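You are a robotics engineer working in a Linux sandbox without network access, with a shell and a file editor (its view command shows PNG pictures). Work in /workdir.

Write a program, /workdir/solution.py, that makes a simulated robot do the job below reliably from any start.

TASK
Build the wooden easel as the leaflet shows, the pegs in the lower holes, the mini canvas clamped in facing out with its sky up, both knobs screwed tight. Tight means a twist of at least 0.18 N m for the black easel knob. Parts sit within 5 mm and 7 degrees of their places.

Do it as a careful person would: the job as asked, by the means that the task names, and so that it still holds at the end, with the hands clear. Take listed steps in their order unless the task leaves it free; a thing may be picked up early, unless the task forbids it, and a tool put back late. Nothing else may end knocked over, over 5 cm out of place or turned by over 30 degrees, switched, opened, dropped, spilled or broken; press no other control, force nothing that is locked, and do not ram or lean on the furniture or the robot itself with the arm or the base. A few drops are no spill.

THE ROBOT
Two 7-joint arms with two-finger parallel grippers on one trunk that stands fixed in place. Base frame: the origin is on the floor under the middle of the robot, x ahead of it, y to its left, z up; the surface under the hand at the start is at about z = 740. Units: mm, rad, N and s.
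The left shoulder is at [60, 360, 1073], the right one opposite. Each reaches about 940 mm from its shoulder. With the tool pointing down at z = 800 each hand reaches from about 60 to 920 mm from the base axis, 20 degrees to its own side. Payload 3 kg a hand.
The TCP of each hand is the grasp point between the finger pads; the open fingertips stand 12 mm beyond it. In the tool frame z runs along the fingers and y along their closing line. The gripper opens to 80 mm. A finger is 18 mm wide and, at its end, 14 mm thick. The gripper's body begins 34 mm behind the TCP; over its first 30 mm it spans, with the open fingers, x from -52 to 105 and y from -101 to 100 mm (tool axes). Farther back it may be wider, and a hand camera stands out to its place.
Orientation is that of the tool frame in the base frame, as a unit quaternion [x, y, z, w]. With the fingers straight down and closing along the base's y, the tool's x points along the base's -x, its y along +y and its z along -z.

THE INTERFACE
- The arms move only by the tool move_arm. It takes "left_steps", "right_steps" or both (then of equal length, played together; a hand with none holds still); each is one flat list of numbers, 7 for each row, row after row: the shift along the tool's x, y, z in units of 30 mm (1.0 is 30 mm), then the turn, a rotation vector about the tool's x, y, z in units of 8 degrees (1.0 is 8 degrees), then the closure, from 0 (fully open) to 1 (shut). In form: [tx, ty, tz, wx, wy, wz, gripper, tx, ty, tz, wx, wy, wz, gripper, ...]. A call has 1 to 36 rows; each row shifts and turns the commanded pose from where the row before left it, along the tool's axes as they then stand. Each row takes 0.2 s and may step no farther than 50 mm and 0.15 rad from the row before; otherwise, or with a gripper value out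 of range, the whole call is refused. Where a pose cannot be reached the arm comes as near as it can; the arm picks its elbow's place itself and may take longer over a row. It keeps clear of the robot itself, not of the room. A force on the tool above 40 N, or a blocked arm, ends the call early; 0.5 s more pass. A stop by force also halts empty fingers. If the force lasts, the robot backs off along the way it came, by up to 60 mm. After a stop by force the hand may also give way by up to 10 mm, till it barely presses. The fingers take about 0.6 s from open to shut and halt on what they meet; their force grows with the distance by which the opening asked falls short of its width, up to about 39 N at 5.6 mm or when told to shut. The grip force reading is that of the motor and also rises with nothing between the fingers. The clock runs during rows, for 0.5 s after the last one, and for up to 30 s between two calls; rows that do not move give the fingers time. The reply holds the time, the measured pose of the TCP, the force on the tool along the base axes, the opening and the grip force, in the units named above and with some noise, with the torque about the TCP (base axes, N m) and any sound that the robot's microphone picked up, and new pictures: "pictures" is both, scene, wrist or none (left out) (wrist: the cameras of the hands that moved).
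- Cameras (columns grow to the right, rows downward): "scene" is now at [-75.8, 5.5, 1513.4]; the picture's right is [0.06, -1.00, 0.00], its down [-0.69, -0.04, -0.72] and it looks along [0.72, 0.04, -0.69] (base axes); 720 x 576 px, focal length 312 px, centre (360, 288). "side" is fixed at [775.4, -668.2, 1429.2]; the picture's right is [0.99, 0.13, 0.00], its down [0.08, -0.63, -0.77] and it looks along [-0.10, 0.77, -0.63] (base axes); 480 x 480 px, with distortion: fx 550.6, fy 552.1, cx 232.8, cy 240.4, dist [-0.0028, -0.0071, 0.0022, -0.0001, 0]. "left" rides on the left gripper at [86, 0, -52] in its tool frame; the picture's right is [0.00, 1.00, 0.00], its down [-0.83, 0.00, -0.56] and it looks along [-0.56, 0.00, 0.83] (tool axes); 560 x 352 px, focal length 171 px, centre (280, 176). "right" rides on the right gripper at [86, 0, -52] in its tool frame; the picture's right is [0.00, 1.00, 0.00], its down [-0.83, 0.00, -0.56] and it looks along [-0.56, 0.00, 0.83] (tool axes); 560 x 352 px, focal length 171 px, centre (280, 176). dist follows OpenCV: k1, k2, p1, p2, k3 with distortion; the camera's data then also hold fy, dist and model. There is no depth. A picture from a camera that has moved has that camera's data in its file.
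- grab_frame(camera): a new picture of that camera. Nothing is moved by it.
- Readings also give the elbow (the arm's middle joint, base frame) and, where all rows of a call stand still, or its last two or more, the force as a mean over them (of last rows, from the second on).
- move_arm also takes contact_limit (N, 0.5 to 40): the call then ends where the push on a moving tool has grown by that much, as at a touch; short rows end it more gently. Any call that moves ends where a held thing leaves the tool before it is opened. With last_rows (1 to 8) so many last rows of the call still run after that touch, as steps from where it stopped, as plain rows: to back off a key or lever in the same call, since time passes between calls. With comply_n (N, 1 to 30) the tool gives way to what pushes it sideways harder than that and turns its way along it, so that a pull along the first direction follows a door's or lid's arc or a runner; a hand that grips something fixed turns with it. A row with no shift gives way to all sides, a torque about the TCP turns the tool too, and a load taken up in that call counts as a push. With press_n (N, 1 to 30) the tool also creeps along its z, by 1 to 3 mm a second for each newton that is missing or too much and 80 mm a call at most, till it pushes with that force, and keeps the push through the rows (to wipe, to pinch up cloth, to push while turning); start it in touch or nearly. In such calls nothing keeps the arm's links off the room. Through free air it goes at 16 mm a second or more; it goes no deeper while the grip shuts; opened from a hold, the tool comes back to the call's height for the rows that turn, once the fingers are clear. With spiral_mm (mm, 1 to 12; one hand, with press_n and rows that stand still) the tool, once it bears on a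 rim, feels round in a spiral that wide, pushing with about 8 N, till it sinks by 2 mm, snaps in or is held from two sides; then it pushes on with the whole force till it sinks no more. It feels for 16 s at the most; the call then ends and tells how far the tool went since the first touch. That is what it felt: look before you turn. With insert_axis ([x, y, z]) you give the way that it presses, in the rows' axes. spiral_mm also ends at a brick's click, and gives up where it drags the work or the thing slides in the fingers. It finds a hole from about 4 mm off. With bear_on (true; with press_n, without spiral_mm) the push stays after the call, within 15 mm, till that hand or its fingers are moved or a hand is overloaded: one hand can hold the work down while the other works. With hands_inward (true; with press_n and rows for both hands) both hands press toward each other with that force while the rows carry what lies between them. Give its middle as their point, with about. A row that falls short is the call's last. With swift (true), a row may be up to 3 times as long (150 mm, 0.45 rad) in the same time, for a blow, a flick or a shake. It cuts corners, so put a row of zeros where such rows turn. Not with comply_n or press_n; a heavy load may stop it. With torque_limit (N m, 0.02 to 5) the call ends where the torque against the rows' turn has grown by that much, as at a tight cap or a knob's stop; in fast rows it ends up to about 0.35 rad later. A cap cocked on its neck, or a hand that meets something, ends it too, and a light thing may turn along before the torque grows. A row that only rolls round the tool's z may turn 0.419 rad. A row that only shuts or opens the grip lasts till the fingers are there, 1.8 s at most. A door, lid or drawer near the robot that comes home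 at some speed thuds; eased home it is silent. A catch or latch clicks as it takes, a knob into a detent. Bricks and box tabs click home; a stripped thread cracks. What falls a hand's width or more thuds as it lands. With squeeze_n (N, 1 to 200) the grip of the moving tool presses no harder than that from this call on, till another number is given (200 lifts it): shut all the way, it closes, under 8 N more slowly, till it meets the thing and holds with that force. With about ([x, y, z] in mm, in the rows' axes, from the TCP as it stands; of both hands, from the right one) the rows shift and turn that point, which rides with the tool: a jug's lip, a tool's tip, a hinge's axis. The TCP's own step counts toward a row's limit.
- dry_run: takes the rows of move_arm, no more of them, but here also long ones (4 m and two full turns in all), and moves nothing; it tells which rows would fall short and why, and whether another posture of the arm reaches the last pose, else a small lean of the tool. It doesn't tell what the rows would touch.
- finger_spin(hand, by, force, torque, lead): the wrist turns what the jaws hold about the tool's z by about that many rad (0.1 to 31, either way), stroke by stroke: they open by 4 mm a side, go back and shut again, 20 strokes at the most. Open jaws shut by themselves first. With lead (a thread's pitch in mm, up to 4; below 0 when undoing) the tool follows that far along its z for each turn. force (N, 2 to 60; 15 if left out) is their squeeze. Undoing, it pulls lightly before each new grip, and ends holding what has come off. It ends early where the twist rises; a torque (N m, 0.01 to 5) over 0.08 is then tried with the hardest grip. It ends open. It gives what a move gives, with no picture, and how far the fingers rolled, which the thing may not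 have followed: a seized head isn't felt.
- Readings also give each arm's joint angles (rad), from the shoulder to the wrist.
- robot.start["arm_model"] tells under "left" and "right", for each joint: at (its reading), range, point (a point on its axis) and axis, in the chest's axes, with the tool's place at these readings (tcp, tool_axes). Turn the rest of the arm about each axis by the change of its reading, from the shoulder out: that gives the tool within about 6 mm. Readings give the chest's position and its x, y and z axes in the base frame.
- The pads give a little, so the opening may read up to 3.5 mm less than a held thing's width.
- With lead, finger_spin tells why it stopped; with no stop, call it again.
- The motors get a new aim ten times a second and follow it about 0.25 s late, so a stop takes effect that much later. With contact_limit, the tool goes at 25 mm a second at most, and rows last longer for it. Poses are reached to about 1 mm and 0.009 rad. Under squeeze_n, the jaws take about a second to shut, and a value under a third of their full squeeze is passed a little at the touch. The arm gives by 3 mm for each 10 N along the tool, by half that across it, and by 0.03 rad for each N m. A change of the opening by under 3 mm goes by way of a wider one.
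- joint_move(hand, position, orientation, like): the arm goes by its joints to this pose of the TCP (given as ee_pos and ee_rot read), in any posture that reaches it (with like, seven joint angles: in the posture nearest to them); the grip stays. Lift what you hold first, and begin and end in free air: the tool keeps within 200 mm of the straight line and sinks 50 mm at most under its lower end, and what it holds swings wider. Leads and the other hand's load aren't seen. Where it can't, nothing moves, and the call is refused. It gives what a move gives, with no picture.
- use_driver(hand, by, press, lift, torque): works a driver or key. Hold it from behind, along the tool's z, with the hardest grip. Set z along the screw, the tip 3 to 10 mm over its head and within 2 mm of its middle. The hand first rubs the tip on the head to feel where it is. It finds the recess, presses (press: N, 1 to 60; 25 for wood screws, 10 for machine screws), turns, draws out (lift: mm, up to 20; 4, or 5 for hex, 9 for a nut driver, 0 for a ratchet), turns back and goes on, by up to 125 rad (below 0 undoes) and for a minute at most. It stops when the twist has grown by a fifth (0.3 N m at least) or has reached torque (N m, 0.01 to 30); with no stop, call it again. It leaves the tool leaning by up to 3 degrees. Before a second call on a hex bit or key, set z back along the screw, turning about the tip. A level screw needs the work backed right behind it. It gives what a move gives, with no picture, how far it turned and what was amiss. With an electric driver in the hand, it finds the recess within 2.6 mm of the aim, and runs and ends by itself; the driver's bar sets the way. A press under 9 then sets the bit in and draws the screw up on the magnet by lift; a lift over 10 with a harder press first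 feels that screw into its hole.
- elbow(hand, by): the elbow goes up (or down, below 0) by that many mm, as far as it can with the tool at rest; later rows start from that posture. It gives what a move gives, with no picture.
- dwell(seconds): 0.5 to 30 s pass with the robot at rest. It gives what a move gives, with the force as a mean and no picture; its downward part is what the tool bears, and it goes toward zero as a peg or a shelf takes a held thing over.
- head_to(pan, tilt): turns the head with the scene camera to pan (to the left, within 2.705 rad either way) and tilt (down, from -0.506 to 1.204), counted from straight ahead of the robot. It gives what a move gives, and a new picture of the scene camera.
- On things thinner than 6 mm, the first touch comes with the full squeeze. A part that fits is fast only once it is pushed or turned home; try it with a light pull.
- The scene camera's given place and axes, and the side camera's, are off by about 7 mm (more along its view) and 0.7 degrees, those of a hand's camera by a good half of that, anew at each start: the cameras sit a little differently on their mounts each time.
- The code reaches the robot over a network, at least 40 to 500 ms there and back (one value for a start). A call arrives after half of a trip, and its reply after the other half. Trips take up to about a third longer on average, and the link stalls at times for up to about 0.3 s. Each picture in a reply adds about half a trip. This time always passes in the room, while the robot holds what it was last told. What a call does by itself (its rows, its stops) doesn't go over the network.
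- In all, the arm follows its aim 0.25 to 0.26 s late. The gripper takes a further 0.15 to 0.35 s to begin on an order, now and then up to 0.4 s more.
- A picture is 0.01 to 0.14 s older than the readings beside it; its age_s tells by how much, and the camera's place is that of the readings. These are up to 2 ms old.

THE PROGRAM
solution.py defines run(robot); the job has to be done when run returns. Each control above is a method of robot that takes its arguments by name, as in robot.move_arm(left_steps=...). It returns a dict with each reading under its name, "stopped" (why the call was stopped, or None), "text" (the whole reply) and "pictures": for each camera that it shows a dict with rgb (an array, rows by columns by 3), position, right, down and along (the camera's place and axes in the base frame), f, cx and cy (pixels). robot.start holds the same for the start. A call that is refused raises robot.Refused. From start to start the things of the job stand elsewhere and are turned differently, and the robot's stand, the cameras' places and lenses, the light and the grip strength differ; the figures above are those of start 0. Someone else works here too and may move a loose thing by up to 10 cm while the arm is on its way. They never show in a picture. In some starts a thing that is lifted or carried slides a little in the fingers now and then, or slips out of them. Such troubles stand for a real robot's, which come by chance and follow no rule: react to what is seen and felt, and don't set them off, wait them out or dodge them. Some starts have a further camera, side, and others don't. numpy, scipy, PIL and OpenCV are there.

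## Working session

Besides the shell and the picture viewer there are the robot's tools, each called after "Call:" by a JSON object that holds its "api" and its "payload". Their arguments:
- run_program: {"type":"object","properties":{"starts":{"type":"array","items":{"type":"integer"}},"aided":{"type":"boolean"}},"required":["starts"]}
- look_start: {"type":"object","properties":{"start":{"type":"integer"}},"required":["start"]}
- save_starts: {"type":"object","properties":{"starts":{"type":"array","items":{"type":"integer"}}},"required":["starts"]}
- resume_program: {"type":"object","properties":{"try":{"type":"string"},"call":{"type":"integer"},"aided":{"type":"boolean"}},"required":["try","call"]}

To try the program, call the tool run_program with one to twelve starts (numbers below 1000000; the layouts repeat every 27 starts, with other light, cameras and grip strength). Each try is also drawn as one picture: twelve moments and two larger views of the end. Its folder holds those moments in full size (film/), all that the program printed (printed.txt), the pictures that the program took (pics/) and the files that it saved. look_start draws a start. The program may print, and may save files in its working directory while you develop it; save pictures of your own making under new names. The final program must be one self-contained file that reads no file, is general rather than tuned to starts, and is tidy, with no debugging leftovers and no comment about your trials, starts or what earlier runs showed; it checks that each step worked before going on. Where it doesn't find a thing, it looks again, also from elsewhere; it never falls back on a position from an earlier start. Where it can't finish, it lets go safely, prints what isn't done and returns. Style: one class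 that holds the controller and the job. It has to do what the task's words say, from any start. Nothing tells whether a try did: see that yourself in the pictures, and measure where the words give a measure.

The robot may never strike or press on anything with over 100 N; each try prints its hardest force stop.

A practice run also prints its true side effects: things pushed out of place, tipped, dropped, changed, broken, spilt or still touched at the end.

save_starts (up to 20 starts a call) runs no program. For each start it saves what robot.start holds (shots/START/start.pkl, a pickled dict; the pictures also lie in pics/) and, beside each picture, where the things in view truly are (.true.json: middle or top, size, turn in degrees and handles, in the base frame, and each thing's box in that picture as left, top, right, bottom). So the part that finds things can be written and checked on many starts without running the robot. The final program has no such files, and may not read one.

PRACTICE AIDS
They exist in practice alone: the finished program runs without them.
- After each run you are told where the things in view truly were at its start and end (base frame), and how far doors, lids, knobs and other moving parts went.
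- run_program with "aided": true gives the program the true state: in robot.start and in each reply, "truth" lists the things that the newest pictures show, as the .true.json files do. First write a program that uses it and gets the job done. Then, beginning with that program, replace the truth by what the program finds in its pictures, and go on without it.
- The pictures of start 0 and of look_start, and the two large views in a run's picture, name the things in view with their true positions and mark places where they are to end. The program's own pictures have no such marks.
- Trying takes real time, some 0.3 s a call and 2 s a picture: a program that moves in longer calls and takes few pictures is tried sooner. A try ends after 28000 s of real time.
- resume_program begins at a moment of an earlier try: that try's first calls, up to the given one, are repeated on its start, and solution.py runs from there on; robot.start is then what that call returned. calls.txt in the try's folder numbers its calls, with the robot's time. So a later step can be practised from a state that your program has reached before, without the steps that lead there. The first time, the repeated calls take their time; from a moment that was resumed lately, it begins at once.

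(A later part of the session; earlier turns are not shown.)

Call:
{"api": "run_program", "payload": {"starts": [248,249,250,251,252,253,254,255,256,257,258,259]}}

```text
start 248: the program ran to its end; ended at 1520 s after 734 calls; force stops 0; side effects: none; picture: runs/047_start248/film.png
truly, at the start (base frame, mm): easel base middle [794.0, 25.0, 770.0], turned 88.0 degrees; easel upright middle [576.0, 27.0, 748.0], turned 89.0 degrees; ledge peg middle [584.0, -152.0, 764.0], turned -68.0 degrees; easel upright middle [632.0, 12.0, 748.0], turned 91.0 degrees; ledge peg middle [533.0, -88.0, 764.0], turned -13.0 degrees; brush trough middle [592.0, 309.0, 747.0], turned -81.0 degrees; canvas ledge middle [688.0, 286.0, 751.0], turned -92.0 degrees; dark canvas clamp middle [781.0, 300.0, 751.0], turned -82.0 degrees; crown rail middle [883.0, 356.0, 746.0], turned -90.0 degrees; mini canvas middle [786.0, -275.0, 815.0], turned -53.0 degrees; black easel knob middle [650.0, -311.0, 782.0], turned -88.0 degrees; black easel knob middle [652.0, -359.0, 782.0], turned -88.0 degrees; fittings block middle [649.0, -291.0, 760.0], turned -88.0 degrees; slotted canvas block middle [786.0, -275.0, 757.0], turned -53.0 degrees; black canvas cradle middle [632.0, -517.0, 748.0], turned -90.0 degrees
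truly, at the end (base frame, mm): easel base middle [609.0, -8.0, 770.0], turned -90.0 degrees; easel upright middle [637.0, 52.0, 895.0], turned -92.0 degrees; ledge peg middle [622.0, -68.0, 828.0], turned 91.0 degrees; easel upright middle [637.0, -68.0, 895.0], turned -90.0 degrees; ledge peg middle [622.0, 52.0, 829.0], turned 113.0 degrees; brush trough middle [607.0, -8.0, 806.0], turned -90.0 degrees; canvas ledge middle [620.0, -8.0, 847.0], turned -90.0 degrees; dark canvas clamp middle [642.0, -8.0, 981.0], turned -90.0 degrees; crown rail middle [656.0, -8.0, 1006.0], turned 90.0 degrees; mini canvas middle [624.0, -7.0, 915.0], turned -90.0 degrees; black easel knob middle [658.0, -68.0, 1021.0], turned -114.0 degrees; black easel knob middle [658.0, 52.0, 1021.0], turned -17.0 degrees; black canvas cradle middle [632.0, -517.0, 748.0], turned -90.0 degrees; fittings block middle [649.0, -292.0, 760.0], turned -88.0 degrees; black canvas cradle middle [632.0, -587.0, 748.0], turned -90.0 degrees
Trouble: the crown slipped out of the fingers
The easel is built.

start 249: the program ran to its end; ended at 1955 s after 939 calls; force stops 0; side effects: none; picture: runs/047_start249/film.png
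truly, at the start (base frame, mm): easel base middle [795.0, 28.0, 770.0], turned 91.0 degrees; easel upright middle [575.0, 24.0, 748.0], turned 99.0 degrees; ledge peg middle [773.0, -164.0, 764.0], turned -67.0 degrees; easel upright middle [628.0, 0.0, 748.0], turned 90.0 degrees; ledge peg middle [720.0, -134.0, 764.0], turned -174.0 degrees; brush trough middle [617.0, 289.0, 747.0], turned 88.0 degrees; canvas ledge middle [707.0, 285.0, 751.0], turned -91.0 degrees; dark canvas clamp middle [778.0, 270.0, 751.0], turned -90.0 degrees; crown rail middle [858.0, 294.0, 746.0], turned 100.0 degrees; mini canvas middle [795.0, -309.0, 815.0], turned -103.0 degrees; black easel knob middle [625.0, -336.0, 782.0], turned -61.0 degrees; black easel knob middle [649.0, -378.0, 782.0], turned -61.0 degrees; fittings block middle [616.0, -318.0, 760.0], turned -61.0 degrees; slotted canvas block middle [795.0, -309.0, 757.0], turned -103.0 degrees
truly, at the end (base frame, mm): easel base middle [611.0, -9.0, 770.0], turned -90.0 degrees; easel upright middle [641.0, 50.0, 895.0], turned -90.0 degrees; ledge peg middle [625.0, -69.0, 829.0], turned 82.0 degrees; easel upright middle [641.0, -69.0, 895.0], turned -90.0 degrees; ledge peg middle [624.0, 50.0, 829.0], turned 81.0 degrees; brush trough middle [609.0, -10.0, 806.0], turned -90.0 degrees; canvas ledge middle [623.0, -9.0, 847.0], turned -90.0 degrees; dark canvas clamp middle [647.0, -9.0, 981.0], turned -90.0 degrees; crown rail middle [660.0, -9.0, 1005.0], turned -89.0 degrees; mini canvas middle [628.0, -9.0, 915.0], turned -90.0 degrees; black easel knob middle [663.0, -69.0, 1021.0], turned -91.0 degrees; black easel knob middle [663.0, 50.0, 1021.0], turned 137.0 degrees; fittings block middle [617.0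, -320.0, 760.0], turned -61.0 degrees; black canvas cradle middle [632.0, -517.0, 748.0], turned -90.0 degrees; black canvas cradle middle [632.0, -587.0, 748.0], turned -90.0 degrees
Trouble: the upright slipped out of the fingers
Trouble: the ledge slipped out of the fingers
Trouble: the crown slipped out of the fingers
The easel is built.

start 250: the program ran to its end; ended at 1385 s after 716 calls; force stops 0; side effects: none; picture: runs/047_start250/film.png
truly, at the start (base frame, mm): easel base middle [787.0, -18.0, 770.0], turned 59.0 degrees; easel upright middle [550.0, -63.0, 748.0], turned 93.0 degrees; ledge peg middle [940.0, -242.0, 764.0], turned -116.0 degrees; easel upright middle [607.0, -83.0, 748.0], turned 93.0 degrees; ledge peg middle [680.0, -268.0, 764.0], turned 164.0 degrees; brush trough middle [577.0, 255.0, 747.0], turned -82.0 degrees; canvas ledge middle [690.0, 308.0, 751.0], turned -81.0 degrees; dark canvas clamp middle [786.0, 254.0, 751.0], turned -96.0 degrees; crown rail middle [903.0, 232.0, 746.0], turned -100.0 degrees; mini canvas middle [761.0, -271.0, 815.0], turned -74.0 degrees; black easel knob middle [617.0, -347.0, 782.0], turned -97.0 degrees; black easel knob middle [611.0, -394.0, 782.0], turned -97.0 degrees; fittings block middle [619.0, -327.0, 760.0], turned -97.0 degrees; slotted canvas block middle [761.0, -271.0, 757.0], turned -74.0 degrees; black canvas cradle middle [632.0, -517.0, 748.0], turned -90.0 degrees; black canvas cradle middle [632.0, -587.0, 748.0], turned -90.0 degrees
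truly, at the end (base frame, mm): easel base middle [609.0, -9.0, 770.0], turned -90.0 degrees; easel upright middle [675.0, 521.0, 748.0], turned -180.0 degrees; ledge peg middle [690.0, -362.0, 764.0], turned 140.0 degrees; easel upright middle [639.0, -68.0, 895.0], turned -90.0 degrees; ledge peg middle [691.0, -422.0, 764.0], turned -106.0 degrees; brush trough middle [577.0, 255.0, 747.0], turned -82.0 degrees; canvas ledge middle [690.0, 308.0, 751.0], turned -81.0 degrees; dark canvas clamp middle [786.0, 254.0, 751.0], turned -96.0 degrees; crown rail middle [903.0, 232.0, 746.0], turned -100.0 degrees; mini canvas middle [629.0, 460.0, 803.0], turned 0.0 degrees; black easel knob middle [617.0, -347.0, 782.0], turned -97.0 degrees; black easel knob middle [611.0, -394.0, 782.0], turned -97.0 degrees; fittings block middle [619.0, -327.0, 760.0], turned -97.0 degrees; black canvas cradle middle [632.0, -517.0, 748.0], turned -90.0 degrees; black canvas cradle middle [632.0, -587.0, 748.0], turned -90.0 degrees
Trouble: the upright slipped out of the fingers
Trouble: the canvas does not reach the table
Trouble: the upright is not where it was
Trouble: the upright is not where it was
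Trouble: no hand gets at the upright
Trouble: no hand gets at the upright
Trouble: the upright is not where it was
Trouble: the upright is not where it was
Trouble: the upright is not where it was
Trouble: the upright is not where it was
Trouble: the upright is not where it was
Not done: fitting the upright, fitting the trough, fitting the peg, fitting the peg, fitting the ledge, fitting the canvas, fitting the clamp, fitting the crown, fitting the knob, pushing the pegs home, fitting the knob, centring the canvas, pushing the pegs home, the last look

start 251: the program ran to its end; ended at 1647 s after 741 calls; force stops 1, the hardest at 40 N; side effects: none; picture: runs/047_start251/film.png
truly, at the start (base frame, mm): easel base middle [789.0, -11.0, 770.0], turned 91.0 degrees; easel upright middle [554.0, 37.0, 748.0], turned 86.0 degrees; ledge peg middle [782.0, -196.0, 764.0], turned -122.0 degrees; easel upright middle [621.0, 18.0, 748.0], turned 86.0 degrees; ledge peg middle [632.0, -422.0, 764.0], turned 103.0 degrees; brush trough middle [580.0, 294.0, 747.0], turned -99.0 degrees; canvas ledge middle [678.0, 290.0, 751.0], turned -87.0 degrees; dark canvas clamp middle [768.0, 289.0, 751.0], turned -84.0 degrees; crown rail middle [880.0, 340.0, 746.0], turned -65.0 degrees; mini canvas middle [771.0, -315.0, 815.0], turned -111.0 degrees; black easel knob middle [612.0, -266.0, 782.0], turned -79.0 degrees; black easel knob middle [622.0, -313.0, 782.0], turned -79.0 degrees; fittings block middle [608.0, -247.0, 760.0], turned -79.0 degrees; slotted canvas block middle [771.0, -315.0, 757.0], turned -111.0 degrees; black canvas cradle middle [632.0, -517.0, 748.0], turned -90.0 degrees; black canvas cradle middle [632.0, -587.0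, 748.0], turned -90.0 degrees
truly, at the end (base frame, mm): easel base middle [610.0, -10.0, 770.0], turned -90.0 degrees; easel upright middle [638.0, -70.0, 895.0], turned -90.0 degrees; ledge peg middle [623.0, -70.0, 829.0], turned -94.0 degrees; easel upright middle [638.0, 49.0, 895.0], turned -91.0 degrees; ledge peg middle [623.0, 50.0, 829.0], turned -90.0 degrees; brush trough middle [607.0, -10.0, 806.0], turned -90.0 degrees; canvas ledge middle [621.0, -10.0, 847.0], turned -90.0 degrees; dark canvas clamp middle [644.0, -10.0, 981.0], turned -90.0 degrees; crown rail middle [658.0, -10.0, 1005.0], turned -90.0 degrees; mini canvas middle [625.0, -12.0, 915.0], turned -90.0 degrees; black easel knob middle [660.0, -70.0, 1021.0], turned -138.0 degrees; black easel knob middle [660.0, 49.0, 1021.0], turned -17.0 degrees; black canvas cradle middle [632.0, -517.0, 748.0], turned -90.0 degrees; fittings block middle [609.0, -247.0, 760.0], turned -78.0 degrees; black canvas cradle middle [632.0, -587.0, 748.0], turned -90.0 degrees
Trouble: the upright is not where it was
Trouble: the peg slipped out of the fingers
The easel is built.

start 252: the program ran to its end; ended at 1814 s after 755 calls; force stops 0; side effects: none; picture: runs/047_start252/film.png
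truly, at the start (base frame, mm): easel base middle [777.0, -30.0, 770.0], turned 90.0 degrees; easel upright middle [570.0, 1.0, 748.0], turned 101.0 degrees; ledge peg middle [542.0, -306.0, 764.0], turned 62.0 degrees; easel upright middle [667.0, 20.0, 748.0], turned 91.0 degrees; ledge peg middle [898.0, -75.0, 764.0], turned -118.0 degrees; brush trough middle [592.0, 355.0, 747.0], turned -83.0 degrees; canvas ledge middle [701.0, 336.0, 751.0], turned -83.0 degrees; dark canvas clamp middle [804.0, 207.0, 751.0], turned 79.0 degrees; crown rail middle [836.0, 403.0, 746.0], turned 92.0 degrees; mini canvas middle [852.0, -265.0, 815.0], turned -84.0 degrees; black easel knob middle [640.0, -334.0, 782.0], turned -123.0 degrees; black easel knob middle [614.0, -375.0, 782.0], turned -123.0 degrees; fittings block middle [650.0, -318.0, 760.0], turned -123.0 degrees
truly, at the end (base frame, mm): easel base middle [609.0, -8.0, 770.0], turned -90.0 degrees; easel upright middle [637.0, -68.0, 895.0], turned -89.0 degrees; ledge peg middle [622.0, 52.0, 829.0], turned -95.0 degrees; easel upright middle [637.0, 52.0, 895.0], turned -91.0 degrees; ledge peg middle [621.0, -68.0, 828.0], turned 83.0 degrees; brush trough middle [606.0, -8.0, 806.0], turned -90.0 degrees; canvas ledge middle [620.0, -8.0, 847.0], turned -90.0 degrees; dark canvas clamp middle [642.0, -8.0, 981.0], turned -90.0 degrees; crown rail middle [655.0, -8.0, 1006.0], turned -89.0 degrees; mini canvas middle [624.0, -9.0, 915.0], turned -90.0 degrees; black easel knob middle [658.0, -67.0, 1021.0], turned -91.0 degrees; black easel knob middle [658.0, 51.0, 1021.0], turned 87.0 degrees; black canvas cradle middle [632.0, -517.0, 748.0], turned -90.0 degrees; fittings block middle [650.0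, -317.0, 760.0], turned -123.0 degrees; black canvas cradle middle [632.0, -587.0, 748.0], turned -90.0 degrees
Trouble: the canvas does not reach the table
The easel is built.

start 253: the program ran to its end; ended at 1501 s after 669 calls; force stops 0; side effects: none; picture: runs/047_start253/film.png
truly, at the start (base frame, mm): easel base middle [783.0, 8.0, 770.0], turned 102.0 degrees; easel upright middle [556.0, 34.0, 748.0], turned 86.0 degrees; ledge peg middle [680.0, -175.0, 764.0], turned 125.0 degrees; easel upright middle [627.0, -35.0, 748.0], turned 87.0 degrees; ledge peg middle [608.0, -251.0, 764.0], turned -133.0 degrees; brush trough middle [580.0, 310.0, 747.0], turned -97.0 degrees; canvas ledge middle [677.0, 282.0, 751.0], turned -88.0 degrees; dark canvas clamp middle [765.0, 300.0, 751.0], turned -81.0 degrees; crown rail middle [858.0, 284.0, 746.0], turned -83.0 degrees; mini canvas middle [810.0, -310.0, 815.0], turned -65.0 degrees; black easel knob middle [672.0, -313.0, 782.0], turned -99.0 degrees; black easel knob middle [664.0, -361.0, 782.0], turned -99.0 degrees; fittings block middle [675.0, -294.0, 760.0], turned -99.0 degrees; slotted canvas block middle [810.0, -310.0, 757.0], turned -65.0 degrees; black canvas cradle middle [632.0, -517.0, 748.0], turned -90.0 degrees; black canvas cradle middle [632.0, -587.0, 748.0], turned -90.0 degrees
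truly, at the end (base frame, mm): easel base middle [609.0, -11.0, 770.0], turned -90.0 degrees; easel upright middle [637.0, -71.0, 895.0], turned -90.0 degrees; ledge peg middle [622.0, 49.0, 829.0], turned -99.0 degrees; easel upright middle [637.0, 48.0, 895.0], turned -91.0 degrees; ledge peg middle [622.0, -71.0, 828.0], turned 89.0 degrees; brush trough middle [607.0, -11.0, 806.0], turned -90.0 degrees; canvas ledge middle [620.0, -11.0, 847.0], turned -90.0 degrees; dark canvas clamp middle [642.0, -11.0, 981.0], turned -90.0 degrees; crown rail middle [656.0, -12.0, 1006.0], turned -90.0 degrees; mini canvas middle [624.0, -8.0, 915.0], turned -90.0 degrees; black easel knob middle [658.0, 48.0, 1021.0], turned -94.0 degrees; black easel knob middle [657.0, -71.0, 1021.0], turned -154.0 degrees; black canvas cradle middle [632.0, -517.0, 748.0], turned -90.0 degrees; black canvas cradle middle [632.0, -587.0, 748.0], turned -90.0 degrees; fittings block middle [675.0, -294.0, 760.0], turned -99.0 degrees
Trouble: the upright is not where it was
The easel is built.

start 254: the program ran to its end; ended at 1505 s after 710 calls; force stops 0; side effects: none; picture: runs/047_start254/film.png
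truly, at the start (base frame, mm): easel base middle [755.0, 33.0, 770.0], turned 90.0 degrees; easel upright middle [541.0, 56.0, 748.0], turned 92.0 degrees; ledge peg middle [649.0, -367.0, 764.0], turned -11.0 degrees; easel upright middle [594.0, 14.0, 748.0], turned 97.0 degrees; ledge peg middle [774.0, -192.0, 764.0], turned -20.0 degrees; brush trough middle [587.0, 328.0, 747.0], turned -88.0 degrees; canvas ledge middle [681.0, 320.0, 751.0], turned 93.0 degrees; dark canvas clamp middle [796.0, 295.0, 751.0], turned -88.0 degrees; crown rail middle [883.0, 313.0, 746.0], turned -78.0 degrees; mini canvas middle [754.0, -307.0, 815.0], turned -92.0 degrees; black easel knob middle [598.0, -254.0, 782.0], turned -118.0 degrees; black easel knob middle [575.0, -297.0, 782.0], turned -118.0 degrees; fittings block middle [608.0, -237.0, 760.0], turned -118.0 degrees; slotted canvas block middle [754.0, -307.0, 757.0], turned -92.0 degrees; black canvas cradle middle [632.0, -517.0, 748.0], turned -90.0 degrees
truly, at the end (base frame, mm): easel base middle [609.0, -14.0, 770.0], turned -90.0 degrees; easel upright middle [638.0, 46.0, 895.0], turned -92.0 degrees; ledge peg middle [622.0, 47.0, 829.0], turned -100.0 degrees; easel upright middle [638.0, -73.0, 895.0], turned -90.0 degrees; ledge peg middle [622.0, -74.0, 829.0], turned -65.0 degrees; brush trough middle [607.0, -14.0, 806.0], turned -90.0 degrees; canvas ledge middle [620.0, -14.0, 847.0], turned -90.0 degrees; dark canvas clamp middle [643.0, -14.0, 981.0], turned -90.0 degrees; crown rail middle [657.0, -13.0, 1005.0], turned 90.0 degrees; mini canvas middle [625.0, -15.0, 915.0], turned -90.0 degrees; black easel knob middle [658.0, 46.0, 1021.0], turned -89.0 degrees; black easel knob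 middle [659.0, -73.0, 1021.0], turned -147.0 degrees; black canvas cradle middle [632.0, -517.0, 748.0], turned -90.0 degrees; fittings block middle [608.0, -237.0, 760.0], turned -118.0 degrees; black canvas cradle middle [632.0, -587.0, 748.0], turned -90.0 degrees
Trouble: the upright is not where it was
The easel is built.

start 255: the program ran to its end; ended at 1871 s after 857 calls; force stops 0; side effects: none; picture: runs/047_start255/film.png
truly, at the start (base frame, mm): easel base middle [747.0, -2.0, 770.0], turned -97.0 degrees; easel upright middle [589.0, -17.0, 748.0], turned 89.0 degrees; ledge peg middle [734.0, -423.0, 764.0], turned 47.0 degrees; easel upright middle [628.0, 0.0, 748.0], turned 90.0 degrees; ledge peg middle [556.0, -461.0, 764.0], turned -54.0 degrees; brush trough middle [567.0, 271.0, 747.0], turned -89.0 degrees; canvas ledge middle [684.0, 314.0, 751.0], turned -95.0 degrees; dark canvas clamp middle [781.0, 330.0, 751.0], turned -97.0 degrees; crown rail middle [898.0, 240.0, 746.0], turned -124.0 degrees; mini canvas middle [744.0, -246.0, 815.0], turned -115.0 degrees; black easel knob middle [613.0, -290.0, 782.0], turned -106.0 degrees; black easel knob middle [600.0, -336.0, 782.0], turned -106.0 degrees; fittings block middle [619.0, -271.0, 760.0], turned -106.0 degrees; slotted canvas block middle [744.0, -246.0, 757.0], turned -115.0 degrees; black canvas cradle middle [632.0, -517.0, 748.0], turned -90.0 degrees; black canvas cradle middle [632.0, -587.0, 748.0], turned -90.0 degrees
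truly, at the end (base frame, mm): easel base middle [609.0, -7.0, 770.0], turned -90.0 degrees; easel upright middle [637.0, 53.0, 895.0], turned -92.0 degrees; ledge peg middle [622.0, -67.0, 828.0], turned -83.0 degrees; easel upright middle [637.0, -66.0, 895.0], turned -90.0 degrees; ledge peg middle [622.0, 53.0, 829.0], turned -100.0 degrees; brush trough middle [607.0, -6.0, 806.0], turned -90.0 degrees; canvas ledge middle [620.0, -7.0, 847.0], turned -90.0 degrees; dark canvas clamp middle [642.0, -6.0, 981.0], turned -90.0 degrees; crown rail middle [656.0, -7.0, 1006.0], turned 90.0 degrees; mini canvas middle [624.0, -6.0, 915.0], turned -90.0 degrees; black easel knob middle [658.0, -66.0, 1022.0], turned 94.0 degrees; black easel knob middle [658.0, 53.0, 1022.0], turned -166.0 degrees; black canvas cradle middle [632.0, -517.0, 748.0], turned -90.0 degrees; fittings block middle [619.0, -271.0, 760.0], turned -106.0 degrees; black canvas cradle middle [632.0, -587.0, 748.0], turned -90.0 degrees
Trouble: the upright slipped out of the fingers
Trouble: the trough slipped out of the fingers
Trouble: the peg slipped out of the fingers
The easel is built.

start 256: the program ran to its end; ended at 1622 s after 672 calls; force stops 0; side effects: none; picture: runs/047_start256/film.png
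truly, at the start (base frame, mm): easel base middle [773.0, -38.0, 770.0], turned 91.0 degrees; easel upright middle [543.0, 10.0, 748.0], turned 86.0 degrees; ledge peg middle [707.0, -208.0, 764.0], turned 70.0 degrees; easel upright middle [630.0, -10.0, 748.0], turned 94.0 degrees; ledge peg middle [900.0, -312.0, 764.0], turned 25.0 degrees; brush trough middle [583.0, 332.0, 747.0], turned -98.0 degrees; canvas ledge middle [699.0, 274.0, 751.0], turned -86.0 degrees; dark canvas clamp middle [791.0, 208.0, 751.0], turned -90.0 degrees; crown rail middle [867.0, 379.0, 746.0], turned -144.0 degrees; mini canvas middle [800.0, -275.0, 815.0], turned -90.0 degrees; black easel knob middle [610.0, -330.0, 782.0], turned -85.0 degrees; black easel knob middle [614.0, -377.0, 782.0], turned -85.0 degrees; fittings block middle [608.0, -310.0, 760.0], turned -85.0 degrees
truly, at the end (base frame, mm): easel base middle [612.0, -10.0, 770.0], turned -90.0 degrees; easel upright middle [640.0, -69.0, 895.0], turned -90.0 degrees; ledge peg middle [625.0, -69.0, 828.0], turned -91.0 degrees; easel upright middle [640.0, 50.0, 895.0], turned -92.0 degrees; ledge peg middle [624.0, 50.0, 829.0], turned 81.0 degrees; brush trough middle [610.0, -10.0, 806.0], turned -90.0 degrees; canvas ledge middle [623.0, -10.0, 847.0], turned -90.0 degrees; dark canvas clamp middle [645.0, -10.0, 981.0], turned -90.0 degrees; crown rail middle [659.0, -10.0, 1006.0], turned 90.0 degrees; mini canvas middle [627.0, -9.0, 915.0], turned -90.0 degrees; black easel knob middle [661.0, -69.0, 1022.0], turned -110.0 degrees; black easel knob middle [660.0, 50.0, 1022.0], turned -22.0 degrees; fittings block middle [608.0, -310.0, 760.0], turned -85.0 degrees; black canvas cradle middle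 [632.0, -517.0, 748.0], turned -90.0 degrees; black canvas cradle middle [632.0, -587.0, 748.0], turned -90.0 degrees
Trouble: the upright is not where it was
The easel is built.

start 257: the program ran to its end; ended at 1613 s after 775 calls; force stops 0; side effects: none; picture: runs/047_start257/film.png
truly, at the start (base frame, mm): easel base middle [755.0, 12.0, 770.0], turned -88.0 degrees; easel upright middle [542.0, -37.0, 748.0], turned 92.0 degrees; ledge peg middle [665.0, -316.0, 764.0], turned -31.0 degrees; easel upright middle [614.0, -6.0, 748.0], turned 101.0 degrees; ledge peg middle [902.0, -288.0, 764.0], turned 152.0 degrees; brush trough middle [589.0, 285.0, 747.0], turned -98.0 degrees; canvas ledge middle [691.0, 264.0, 751.0], turned -95.0 degrees; dark canvas clamp middle [778.0, 270.0, 751.0], turned -90.0 degrees; crown rail middle [916.0, 301.0, 746.0], turned -21.0 degrees; mini canvas middle [783.0, -240.0, 815.0], turned -82.0 degrees; black easel knob middle [607.0, -295.0, 782.0], turned -83.0 degrees; black easel knob middle [613.0, -343.0, 782.0], turned -83.0 degrees; fittings block middle [605.0, -275.0, 760.0], turned -83.0 degrees; slotted canvas block middle [783.0, -240.0, 757.0], turned -82.0 degrees; black canvas cradle middle [632.0, -517.0, 748.0], turned -90.0 degrees
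truly, at the end (base frame, mm): easel base middle [614.0, -10.0, 770.0], turned -89.0 degrees; easel upright middle [645.0, -69.0, 895.0], turned -89.0 degrees; ledge peg middle [628.0, -70.0, 829.0], turned -90.0 degrees; easel upright middle [644.0, 50.0, 895.0], turned -89.0 degrees; ledge peg middle [626.0, 50.0, 829.0], turned -84.0 degrees; brush trough middle [612.0, -10.0, 806.0], turned -89.0 degrees; canvas ledge middle [783.0, -12.0, 751.0], turned -94.0 degrees; dark canvas clamp middle [778.0, 270.0, 751.0], turned -90.0 degrees; crown rail middle [916.0, 301.0, 746.0], turned -21.0 degrees; mini canvas middle [628.0, -420.0, 803.0], turned 180.0 degrees; black easel knob middle [607.0, -295.0, 782.0], turned -83.0 degrees; black easel knob middle [613.0, -343.0, 782.0], turned -83.0 degrees; fittings block middle [605.0, -275.0, 760.0], turned -83.0 degrees; black canvas cradle middle [632.0, -517.0, 748.0], turned -90.0 degrees; black canvas cradle middle [632.0, -587.0, 748.0], turned -90.0 degrees
Trouble: the canvas does not reach the table
Trouble: the ledge slipped out of the fingers
Trouble: the ledge slipped out of the fingers
Trouble: no hand gets at the ledge
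Trouble: no hand gets at the ledge
Trouble: no hand gets at the ledge
Trouble: no hand gets at the ledge
Trouble: no hand gets at the ledge
Trouble: no hand gets at the ledge
Trouble: no hand gets at the ledge
Not done: fitting the ledge, fitting the canvas, fitting the clamp, fitting the crown, fitting the knob, pushing the pegs home, fitting the knob, centring the canvas, pushing the pegs home, the last look

start 258: the program ran to its end; ended at 1668 s after 744 calls; force stops 0; side effects: none; picture: runs/047_start258/film.png
truly, at the start (base frame, mm): easel base middle [781.0, -9.0, 770.0], turned -88.0 degrees; easel upright middle [555.0, 28.0, 748.0], turned 82.0 degrees; ledge peg middle [588.0, -162.0, 764.0], turned 164.0 degrees; easel upright middle [664.0, -33.0, 748.0], turned 92.0 degrees; ledge peg middle [748.0, -217.0, 764.0], turned -85.0 degrees; brush trough middle [588.0, 281.0, 747.0], turned 81.0 degrees; canvas ledge middle [694.0, 309.0, 751.0], turned -96.0 degrees; dark canvas clamp middle [800.0, 295.0, 751.0], turned -76.0 degrees; crown rail middle [919.0, 298.0, 746.0], turned -96.0 degrees; mini canvas middle [846.0, -233.0, 815.0], turned -68.0 degrees; black easel knob middle [665.0, -294.0, 782.0], turned -60.0 degrees; black easel knob middle [689.0, -336.0, 782.0], turned -60.0 degrees; fittings block middle [655.0, -277.0, 760.0], turned -60.0 degrees; slotted canvas block middle [846.0, -233.0, 757.0], turned -68.0 degrees
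truly, at the end (base frame, mm): easel base middle [609.0, -10.0, 770.0], turned -90.0 degrees; easel upright middle [637.0, 50.0, 895.0], turned -91.0 degrees; ledge peg middle [622.0, 50.0, 829.0], turned -66.0 degrees; easel upright middle [639.0, -70.0, 895.0], turned -90.0 degrees; ledge peg middle [623.0, -69.0, 829.0], turned 94.0 degrees; brush trough middle [607.0, -10.0, 806.0], turned -90.0 degrees; canvas ledge middle [621.0, -10.0, 847.0], turned -89.0 degrees; dark canvas clamp middle [643.0, -10.0, 981.0], turned -89.0 degrees; crown rail middle [657.0, -9.0, 1005.0], turned 91.0 degrees; mini canvas middle [625.0, -8.0, 915.0], turned -89.0 degrees; black easel knob middle [660.0, -69.0, 1021.0], turned -101.0 degrees; black easel knob middle [658.0, 50.0, 1021.0], turned 1.0 degrees; black canvas cradle middle [632.0, -517.0, 748.0], turned -90.0 degrees; black canvas cradle middle [632.0, -587.0, 748.0], turned -90.0 degrees; fittings block middle [657.0, -277.0, 760.0], turned -60.0 degrees
Trouble: the ledge slipped out of the fingers
Trouble: the crown slipped out of the fingers
The easel is built.

start 259: the program ran to its end; ended at 1535 s after 610 calls; force stops 0; side effects: none; picture: runs/047_start259/film.png
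truly, at the start (base frame, mm): easel base middle [757.0, -29.0, 770.0], turned 89.0 degrees; easel upright middle [560.0, 22.0, 748.0], turned 98.0 degrees; ledge peg middle [686.0, -342.0, 764.0], turned -57.0 degrees; easel upright middle [647.0, 17.0, 748.0], turned 92.0 degrees; ledge peg middle [632.0, -410.0, 764.0], turned 19.0 degrees; brush trough middle [585.0, 274.0, 747.0], turned -79.0 degrees; canvas ledge middle [689.0, 309.0, 751.0], turned -86.0 degrees; dark canvas clamp middle [792.0, 281.0, 751.0], turned -70.0 degrees; crown rail middle [909.0, 352.0, 746.0], turned -115.0 degrees; mini canvas middle [772.0, -312.0, 815.0], turned -77.0 degrees; black easel knob middle [615.0, -309.0, 782.0], turned -88.0 degrees; black easel knob middle [617.0, -357.0, 782.0], turned -88.0 degrees; fittings block middle [614.0, -289.0, 760.0], turned -88.0 degrees; slotted canvas block middle [772.0, -312.0, 757.0], turned -77.0 degrees
truly, at the end (base frame, mm): easel base middle [610.0, -10.0, 770.0], turned -90.0 degrees; easel upright middle [640.0, -70.0, 895.0], turned -90.0 degrees; ledge peg middle [624.0, 50.0, 829.0], turned 91.0 degrees; easel upright middle [640.0, 49.0, 895.0], turned -90.0 degrees; ledge peg middle [623.0, -69.0, 829.0], turned -81.0 degrees; brush trough middle [608.0, -10.0, 806.0], turned -90.0 degrees; canvas ledge middle [622.0, -10.0, 847.0], turned -90.0 degrees; dark canvas clamp middle [646.0, -10.0, 981.0], turned -90.0 degrees; crown rail middle [660.0, -11.0, 1005.0], turned 90.0 degrees; mini canvas middle [627.0, -10.0, 915.0], turned -90.0 degrees; black easel knob middle [663.0, 49.0, 1021.0], turned 133.0 degrees; black easel knob middle [662.0, -70.0, 1021.0], turned 69.0 degrees; fittings block middle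 [615.0, -289.0, 760.0], turned -87.0 degrees; black canvas cradle middle [632.0, -517.0, 748.0], turned -90.0 degrees; black canvas cradle middle [632.0, -587.0, 748.0], turned -90.0 degrees
The easel is built.
```

```bash
cd /workdir && cat t_pics.py && wc -l runs/047_start250/calls.txt && tail -n 5 runs/047_start250/calls.txt | cut -c1-200 && cat runs/047_start250/printed.txt && ls runs/047_start250/pics | tail -n 30 | tr '\n' ' '
```

```text
exec(open('t_st.py').read())
import json,os
def pics(d): return sorted((int(os.path.basename(f).split('_')[0]),f) for f in glob.glob(d+'/pics/*_[lr]*.png') if not os.path.basename(f).startswith('000'))
def views_of(s,d,a,b,width=80):
    out=[]
    for n,f in pics(d):
        if a<=n<=b:
            h='left' if 'left' in os.path.basename(f) else 'right'; p=json.load(open(f[:-3]+'json')); p['rgb']=cv2.imread(f)[...,::-1]
            for o in HANDS: s.tool[o]=s.aim[o]=shift(430,430*OUTWARD[o],1070)@DOWN; s.joints[o]=solve(s.arm[o],s.tool[o],[0,0,0,2.2,0,1,0])[0][0]; s.width[o]=80
            keep=s.tool[h]; s.tool[h]=pose(p['position'],np.c_[p['right'],p['down'],p['along']])@inverse(CAMERA); s.width[h]=width
            out.append(s.view_of(h,p)); s.tool[h]=keep; s.width[h]=80
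    return out
def P(p): return None if p.pose is None else (middle_of(p.kind,p.pose).round().tolist(),round(heading(p.pose)),p.pose[2,:3].round(2).tolist())
716 runs/047_start250/calls.txt
712 1378.4 s move_arm
713 1379.7 s move_arm
714 1379.8 s grab_frame
715 1383.6 s move_arm
716 1384.8 s move_arm
Trouble: the upright slipped out of the fingers
Trouble: the canvas does not reach the table
Trouble: the upright is not where it was
Trouble: the upright is not where it was
Trouble: no hand gets at the upright
Trouble: no hand gets at the upright
Trouble: the upright is not where it was
Trouble: the upright is not where it was
Trouble: the upright is not where it was
Trouble: the upright is not where it was
Trouble: the upright is not where it was
Not done: fitting the upright, fitting the trough, fitting the peg, fitting the peg, fitting the ledge, fitting the canvas, fitting the clamp, fitting the crown, fitting the knob, pushing the pegs home, fitting the knob, centring the canvas, pushing the pegs home, the last look
717_right.json 717_right.png 720_right.json 720_right.png 723_right.json 723_right.png 729_left.json 729_left.png 734_left.json 734_left.png 737_left.json 737_left.png 740_left.json 740_left.png 744_left.json 744_left.png 747_left.json 747_left.png 750_left.json 750_left.png 756_right.json 756_right.png 759_right.json 759_right.png 762_right.json 762_right.png 765_right.json 765_right.png 768_right.json 768_right.png 
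```

View /workdir/runs/047_start250/film.png

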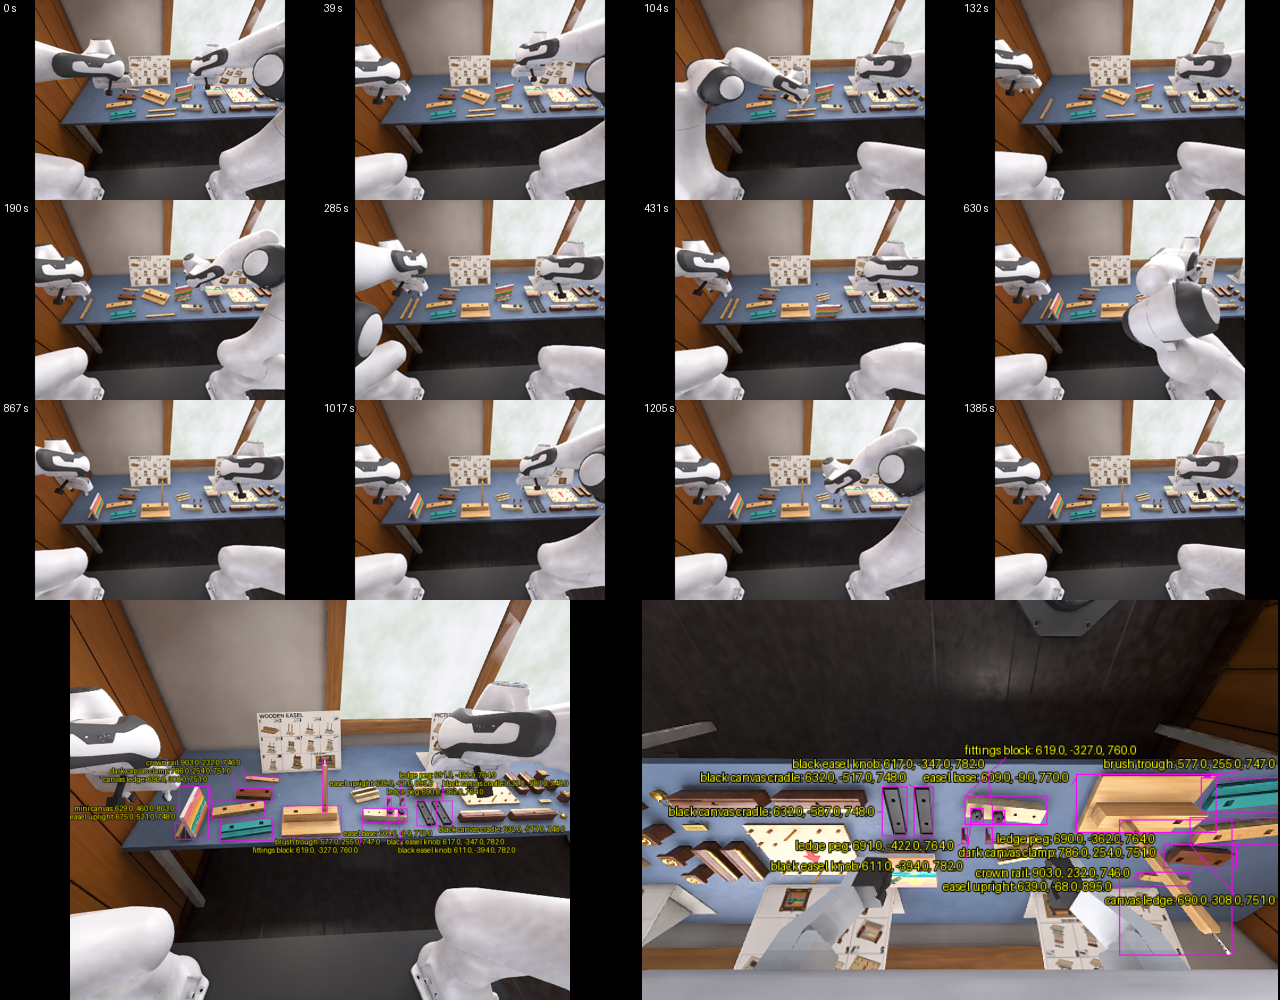

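View /workdir/runs/047_start257/film.png

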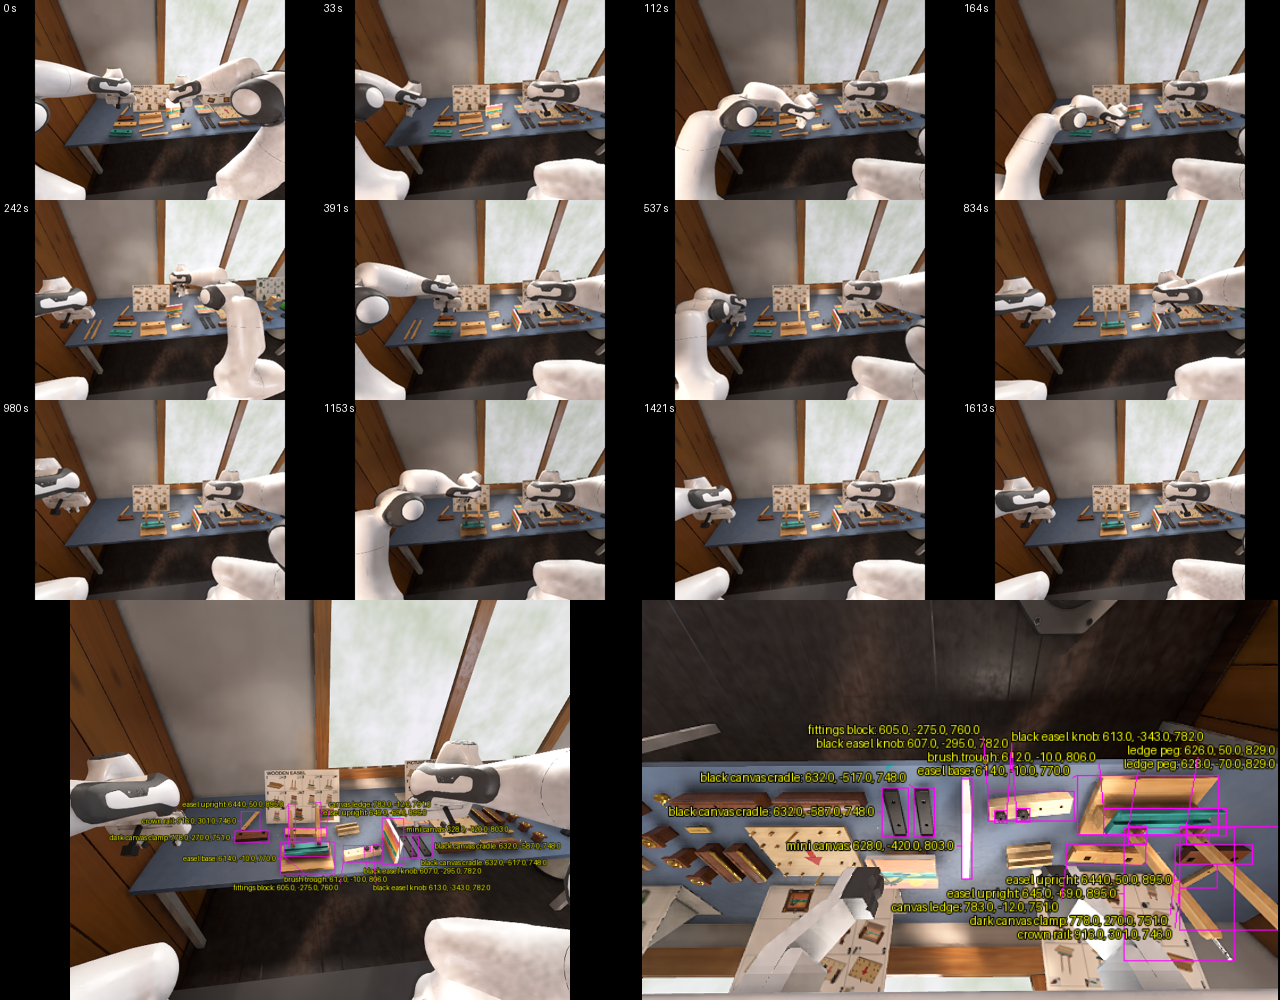

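```bash
cd /workdir && grep -c "canvas does not reach" runs/04[2-7]*/printed.txt | grep -v ":0"; cat t_st.py; sed -n 1,60p t_plan.py; grep -n "DRAGS\b" -A14 src/b_parts.py | head -80
```

```text
runs/044_start242/printed.txt:1
runs/047_start250/printed.txt:1
runs/047_start252/printed.txt:1
runs/047_start257/printed.txt:1
exec(open('load.py').read())
def load_state(path):
    s=Easel.__new__(Easel); s.__dict__=pickle.load(open(glob.glob(path)[0],'rb')); s.base=s.parts[0]; return s
def why(s,h,p,g,poses,spin=0):
    t=s.imagine(); t.opening[h]=t.width[h]=g.opening; at=p.pose@turn(Z,spin)@g.pose
    ok=t.glide(h,[at@HOVER,at,moved(at,g.lift*Z)],p); print('take',ok,t.joints[h],s.ease(h,p,[p.pose@turn(Z,spin),poses[-1]],[g]).ravel())
    if not ok: return
    t.held[h],t.in_tool[h],t.width[h]=p,inverse(g.pose),g.width; T=[P@g.pose for P in poses]; Q,r=t.postures(h,T[:1]); print(' ends',Q[0][r[0]>0].round(1).tolist()[:4],r.max())
    paths=list(t.candidates(h,T[0])); poses,track,poss=t.follow(h,paths,t.joints[h]); 
    _,on,go=t.follow(h,[through(T,30,7)]*len(paths),track[:,-1]); print(' ',poss*1+go*poss)
    print(' ',[(int(k),int(clearance(poses[k],t.body(h),t.obstacles(h)).min()),int(clearance(poses[k],t.body(h),TABLETOP).min()),int(t.link_gaps(h,np.r_[track[k],on[k]],t.obstacles(h)).min())) for k in np.nonzero(poss&go)[0][:9]])
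def why_step(s,i):
    step=STEPS[i]; seat=s.rail()@step.seat; grips=[g for g in GRIPS[step.kind] if g.fits]
    for p in s.loose(step.kind):
        print(p.kind,p.pose[:3,3])
        for h in HANDS:
            a=s.ease(h,p,p.pose@[turn(Z,a) for a in SPINS.get(p.kind,[0])],grips); b=s.ease(h,p,[seat@turn(Z,a) for a in step.turns],grips)
            print(h,'take',a.min(0),'place',b.min(0))
            for k in np.argsort(a.min(0)+b.min(0))[:2]:
                if np.isfinite(a.min(0)+b.min(0))[k]:
                    an=step.turns[b[:,k].argmin()]; why(s,h,p,grips[k],[seat@shift(0,step.aside,step.top+16)@turn(Z,an),seat@turn(Z,an)],list(SPINS.get(p.kind,[0]))[a[:,k].argmin()])
def show(*ss): sheet([draw(s.parts,'',0.6,s.room,s.outline) for s in ss],1)
exec(open('load.py').read())
from truth import things
import traceback
class Sim(Easel):
    def __init__(s,L):
        super().__init__(Fake(L)); s.L=L; s.T=world(things(L)); s.log=[]
        if not any(t.kind=='stand' for t in s.T):
            c=[t for t in s.T if t.kind=='canvas'][0]; s.T.append(SimpleNamespace(kind='stand',pose=moved(c.pose,-12*Z)))
    def survey(s):
        if s.surveys: raise SystemError
        s.surveys=1; T=list(s.T)
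        for p in s.parts:
            i=[t.kind for t in T].index(p.kind); p.pose=T.pop(i).pose
            if p.kind in('peg','knob'): p.pose[:3,:3]=np.eye(3)
        src=[81,55,110,111,112,113,114,115,89,36,118,119,39,121,41,123,124,125,126,127,128,129,49,50,132,133,134][s.L]
        s.room,s.outline=pickle.load(open('v/room%d.pkl'%src,'rb'))
        s.rest('right'); s.rest('left')
    def TASK(s,i): pass
    def confirm(s,*a): pass
    def inspect(s,*a): return 1
    def sits(s,views,part,step,least): part.seat,part.step=step.seat,step; s.place(s.base,s.base.pose); return True
    def screw(s,hand): s.held[hand]=None; return True
    def look(s,hand): return None
    def support(s,*a): return 1
    def view_of(s,*a): return None
    def fingers(s,hand,opening,**k):
        s.robot.block=s.want if opening==0 else 0; super().fingers(hand,opening,**k)
    def line(s,hand,goal,step=20,degrees=5,**k):
        return super().line(hand,goal,step,degrees,**k) and k.get('contact_limit')!=2
    def push(s,hand,frame,height,force,step=1): 
        s.line(hand,moved(s.aim[hand],(max(height,0)-s.offset(hand,frame)[2])*frame[:3,2]),10); return s.offset(hand,frame)[2]-(1.0 if force==3 else 0)+6*(force==2)
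    def take(s,plan):
        s.want=plan.grip.width; g=plan.grip; e=plan.way.poses[-1]@bulk(plan.part.kind)[0]
        s.log.append('%s%s%s%d'%(plan.part.kind[:3],plan.hand[0].upper(),'' if g.mode=='firm' else g.mode[0],g.cost)+('' if hasattr(plan.way,'turn') else '>%d,%d,%d'%(*e[:2,3],heading(e)) ))
        super().take(plan)
    def attempt(s,action,*a): action(*a); return True
if __name__=='__main__':
  for L in map(int,sys.argv[1:]):
    t=time.time(); s=Sim(L); out='ok'
    try: 
        import io,contextlib
        with contextlib.redirect_stdout(io.StringIO()): s.run()
    except RuntimeError as e:
        out='FAIL %s @%s'%(e,'>'.join(f.name for f in traceback.extract_tb(e.__traceback__)[3:])); pickle.dump(s.__dict__,open('v/fail%d.pkl'%L,'wb'))
    print(L,out,'cpu %.0f t %.0f short %d room %.2f'%(time.time()-t,s.robot.t,s.robot.short,s.robot.least),' '.join(s.log),flush=True)
273:DRAGS = {
274-    'base': [hold(RAIL @ shift(x, 0, -13) @ turn(X, 10 + lean) @ DOWN @ turn(Z, roll) @ turn(Y, tilt),
275-                  66, 42, 0.4 * abs(x) + abs(tilt) + 2 * abs(lean + 10), 0, 'soft')
276-             for x in (0, 45, -45, 90, -90) for roll in (0, 180) for tilt in (0, 25, -25, 45, -45)
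277-             for lean in (-10, 5, 20, -25)],
278-    'upright': [each for side in LYING for each in pressing(16, 0, side @ shift(-115))],
279-    **{kind: [each for height, tilt, top in sides for roll in (0, 45, 90, 135)
280-              for each in pressing(top, 0, shift(z=height) @ turn(Y, tilt) @ turn(Z, roll), 0)]
281-       for kind, sides in (('peg', [(38, 90, 7), (38, -90, 7)]),
282-                           ('knob', [(0, 0, 20), (0, 180, 0), (13, 90, 13), (13, -90, 13)]))},
283-    **{kind: pressing(top, y, places=(0, 45, -45))
284-       for kind, top, y in (('trough', 14, 10), ('ledge', 16, 0), ('clamp', 23, 0), ('crown', 12, 0))},
285-}
286-for side in (90, -90):      # a crown that has fallen on its side tips flat when it is slid
287:    DRAGS['crown'] += pressing(12, 0, shift(z=6) @ turn(X, side))
288-for x, y, roll in itertools.product((-78, 0, 78), (-6, 6), range(0, 180, 30)):    # only its rim may be within reach
289:    DRAGS['crown'] += pressing(12, 0, shift(x, y) @ turn(Z, roll), 0, cost=150 + abs(x))
290:for table in (GRIPS, PICKS, DRAGS):     # the hand's body has to stay clear of the part
291-    table.update({kind: [grip for grip in grips if clearance(grip.pose, PALM, SOLIDS[kind])[0] > 1.5]
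292-                  for kind, grips in table.items()})
293-PUSHES = {      # ways to push on fitted parts with the closed fingertips
294-    **{side: [push for roll in (0, 90) for push in pressing(90, 0, shift(z=55) @ turn(Y, angle) @ turn(Z, roll), 0)]
295-       for side, angle in (('one side', 90), ('other side', -90))},
296-    'head': pressing(48, -5, opening=0),
297-    'top': [push for roll in (0, 90) for push in pressing(12, 0, turn(Z, roll), 0)],
298-}
299-
300-
301-def fallen(kind, T):
302-    return kind in PICKS and T[2, 2] < 0.9
303-
304-
```

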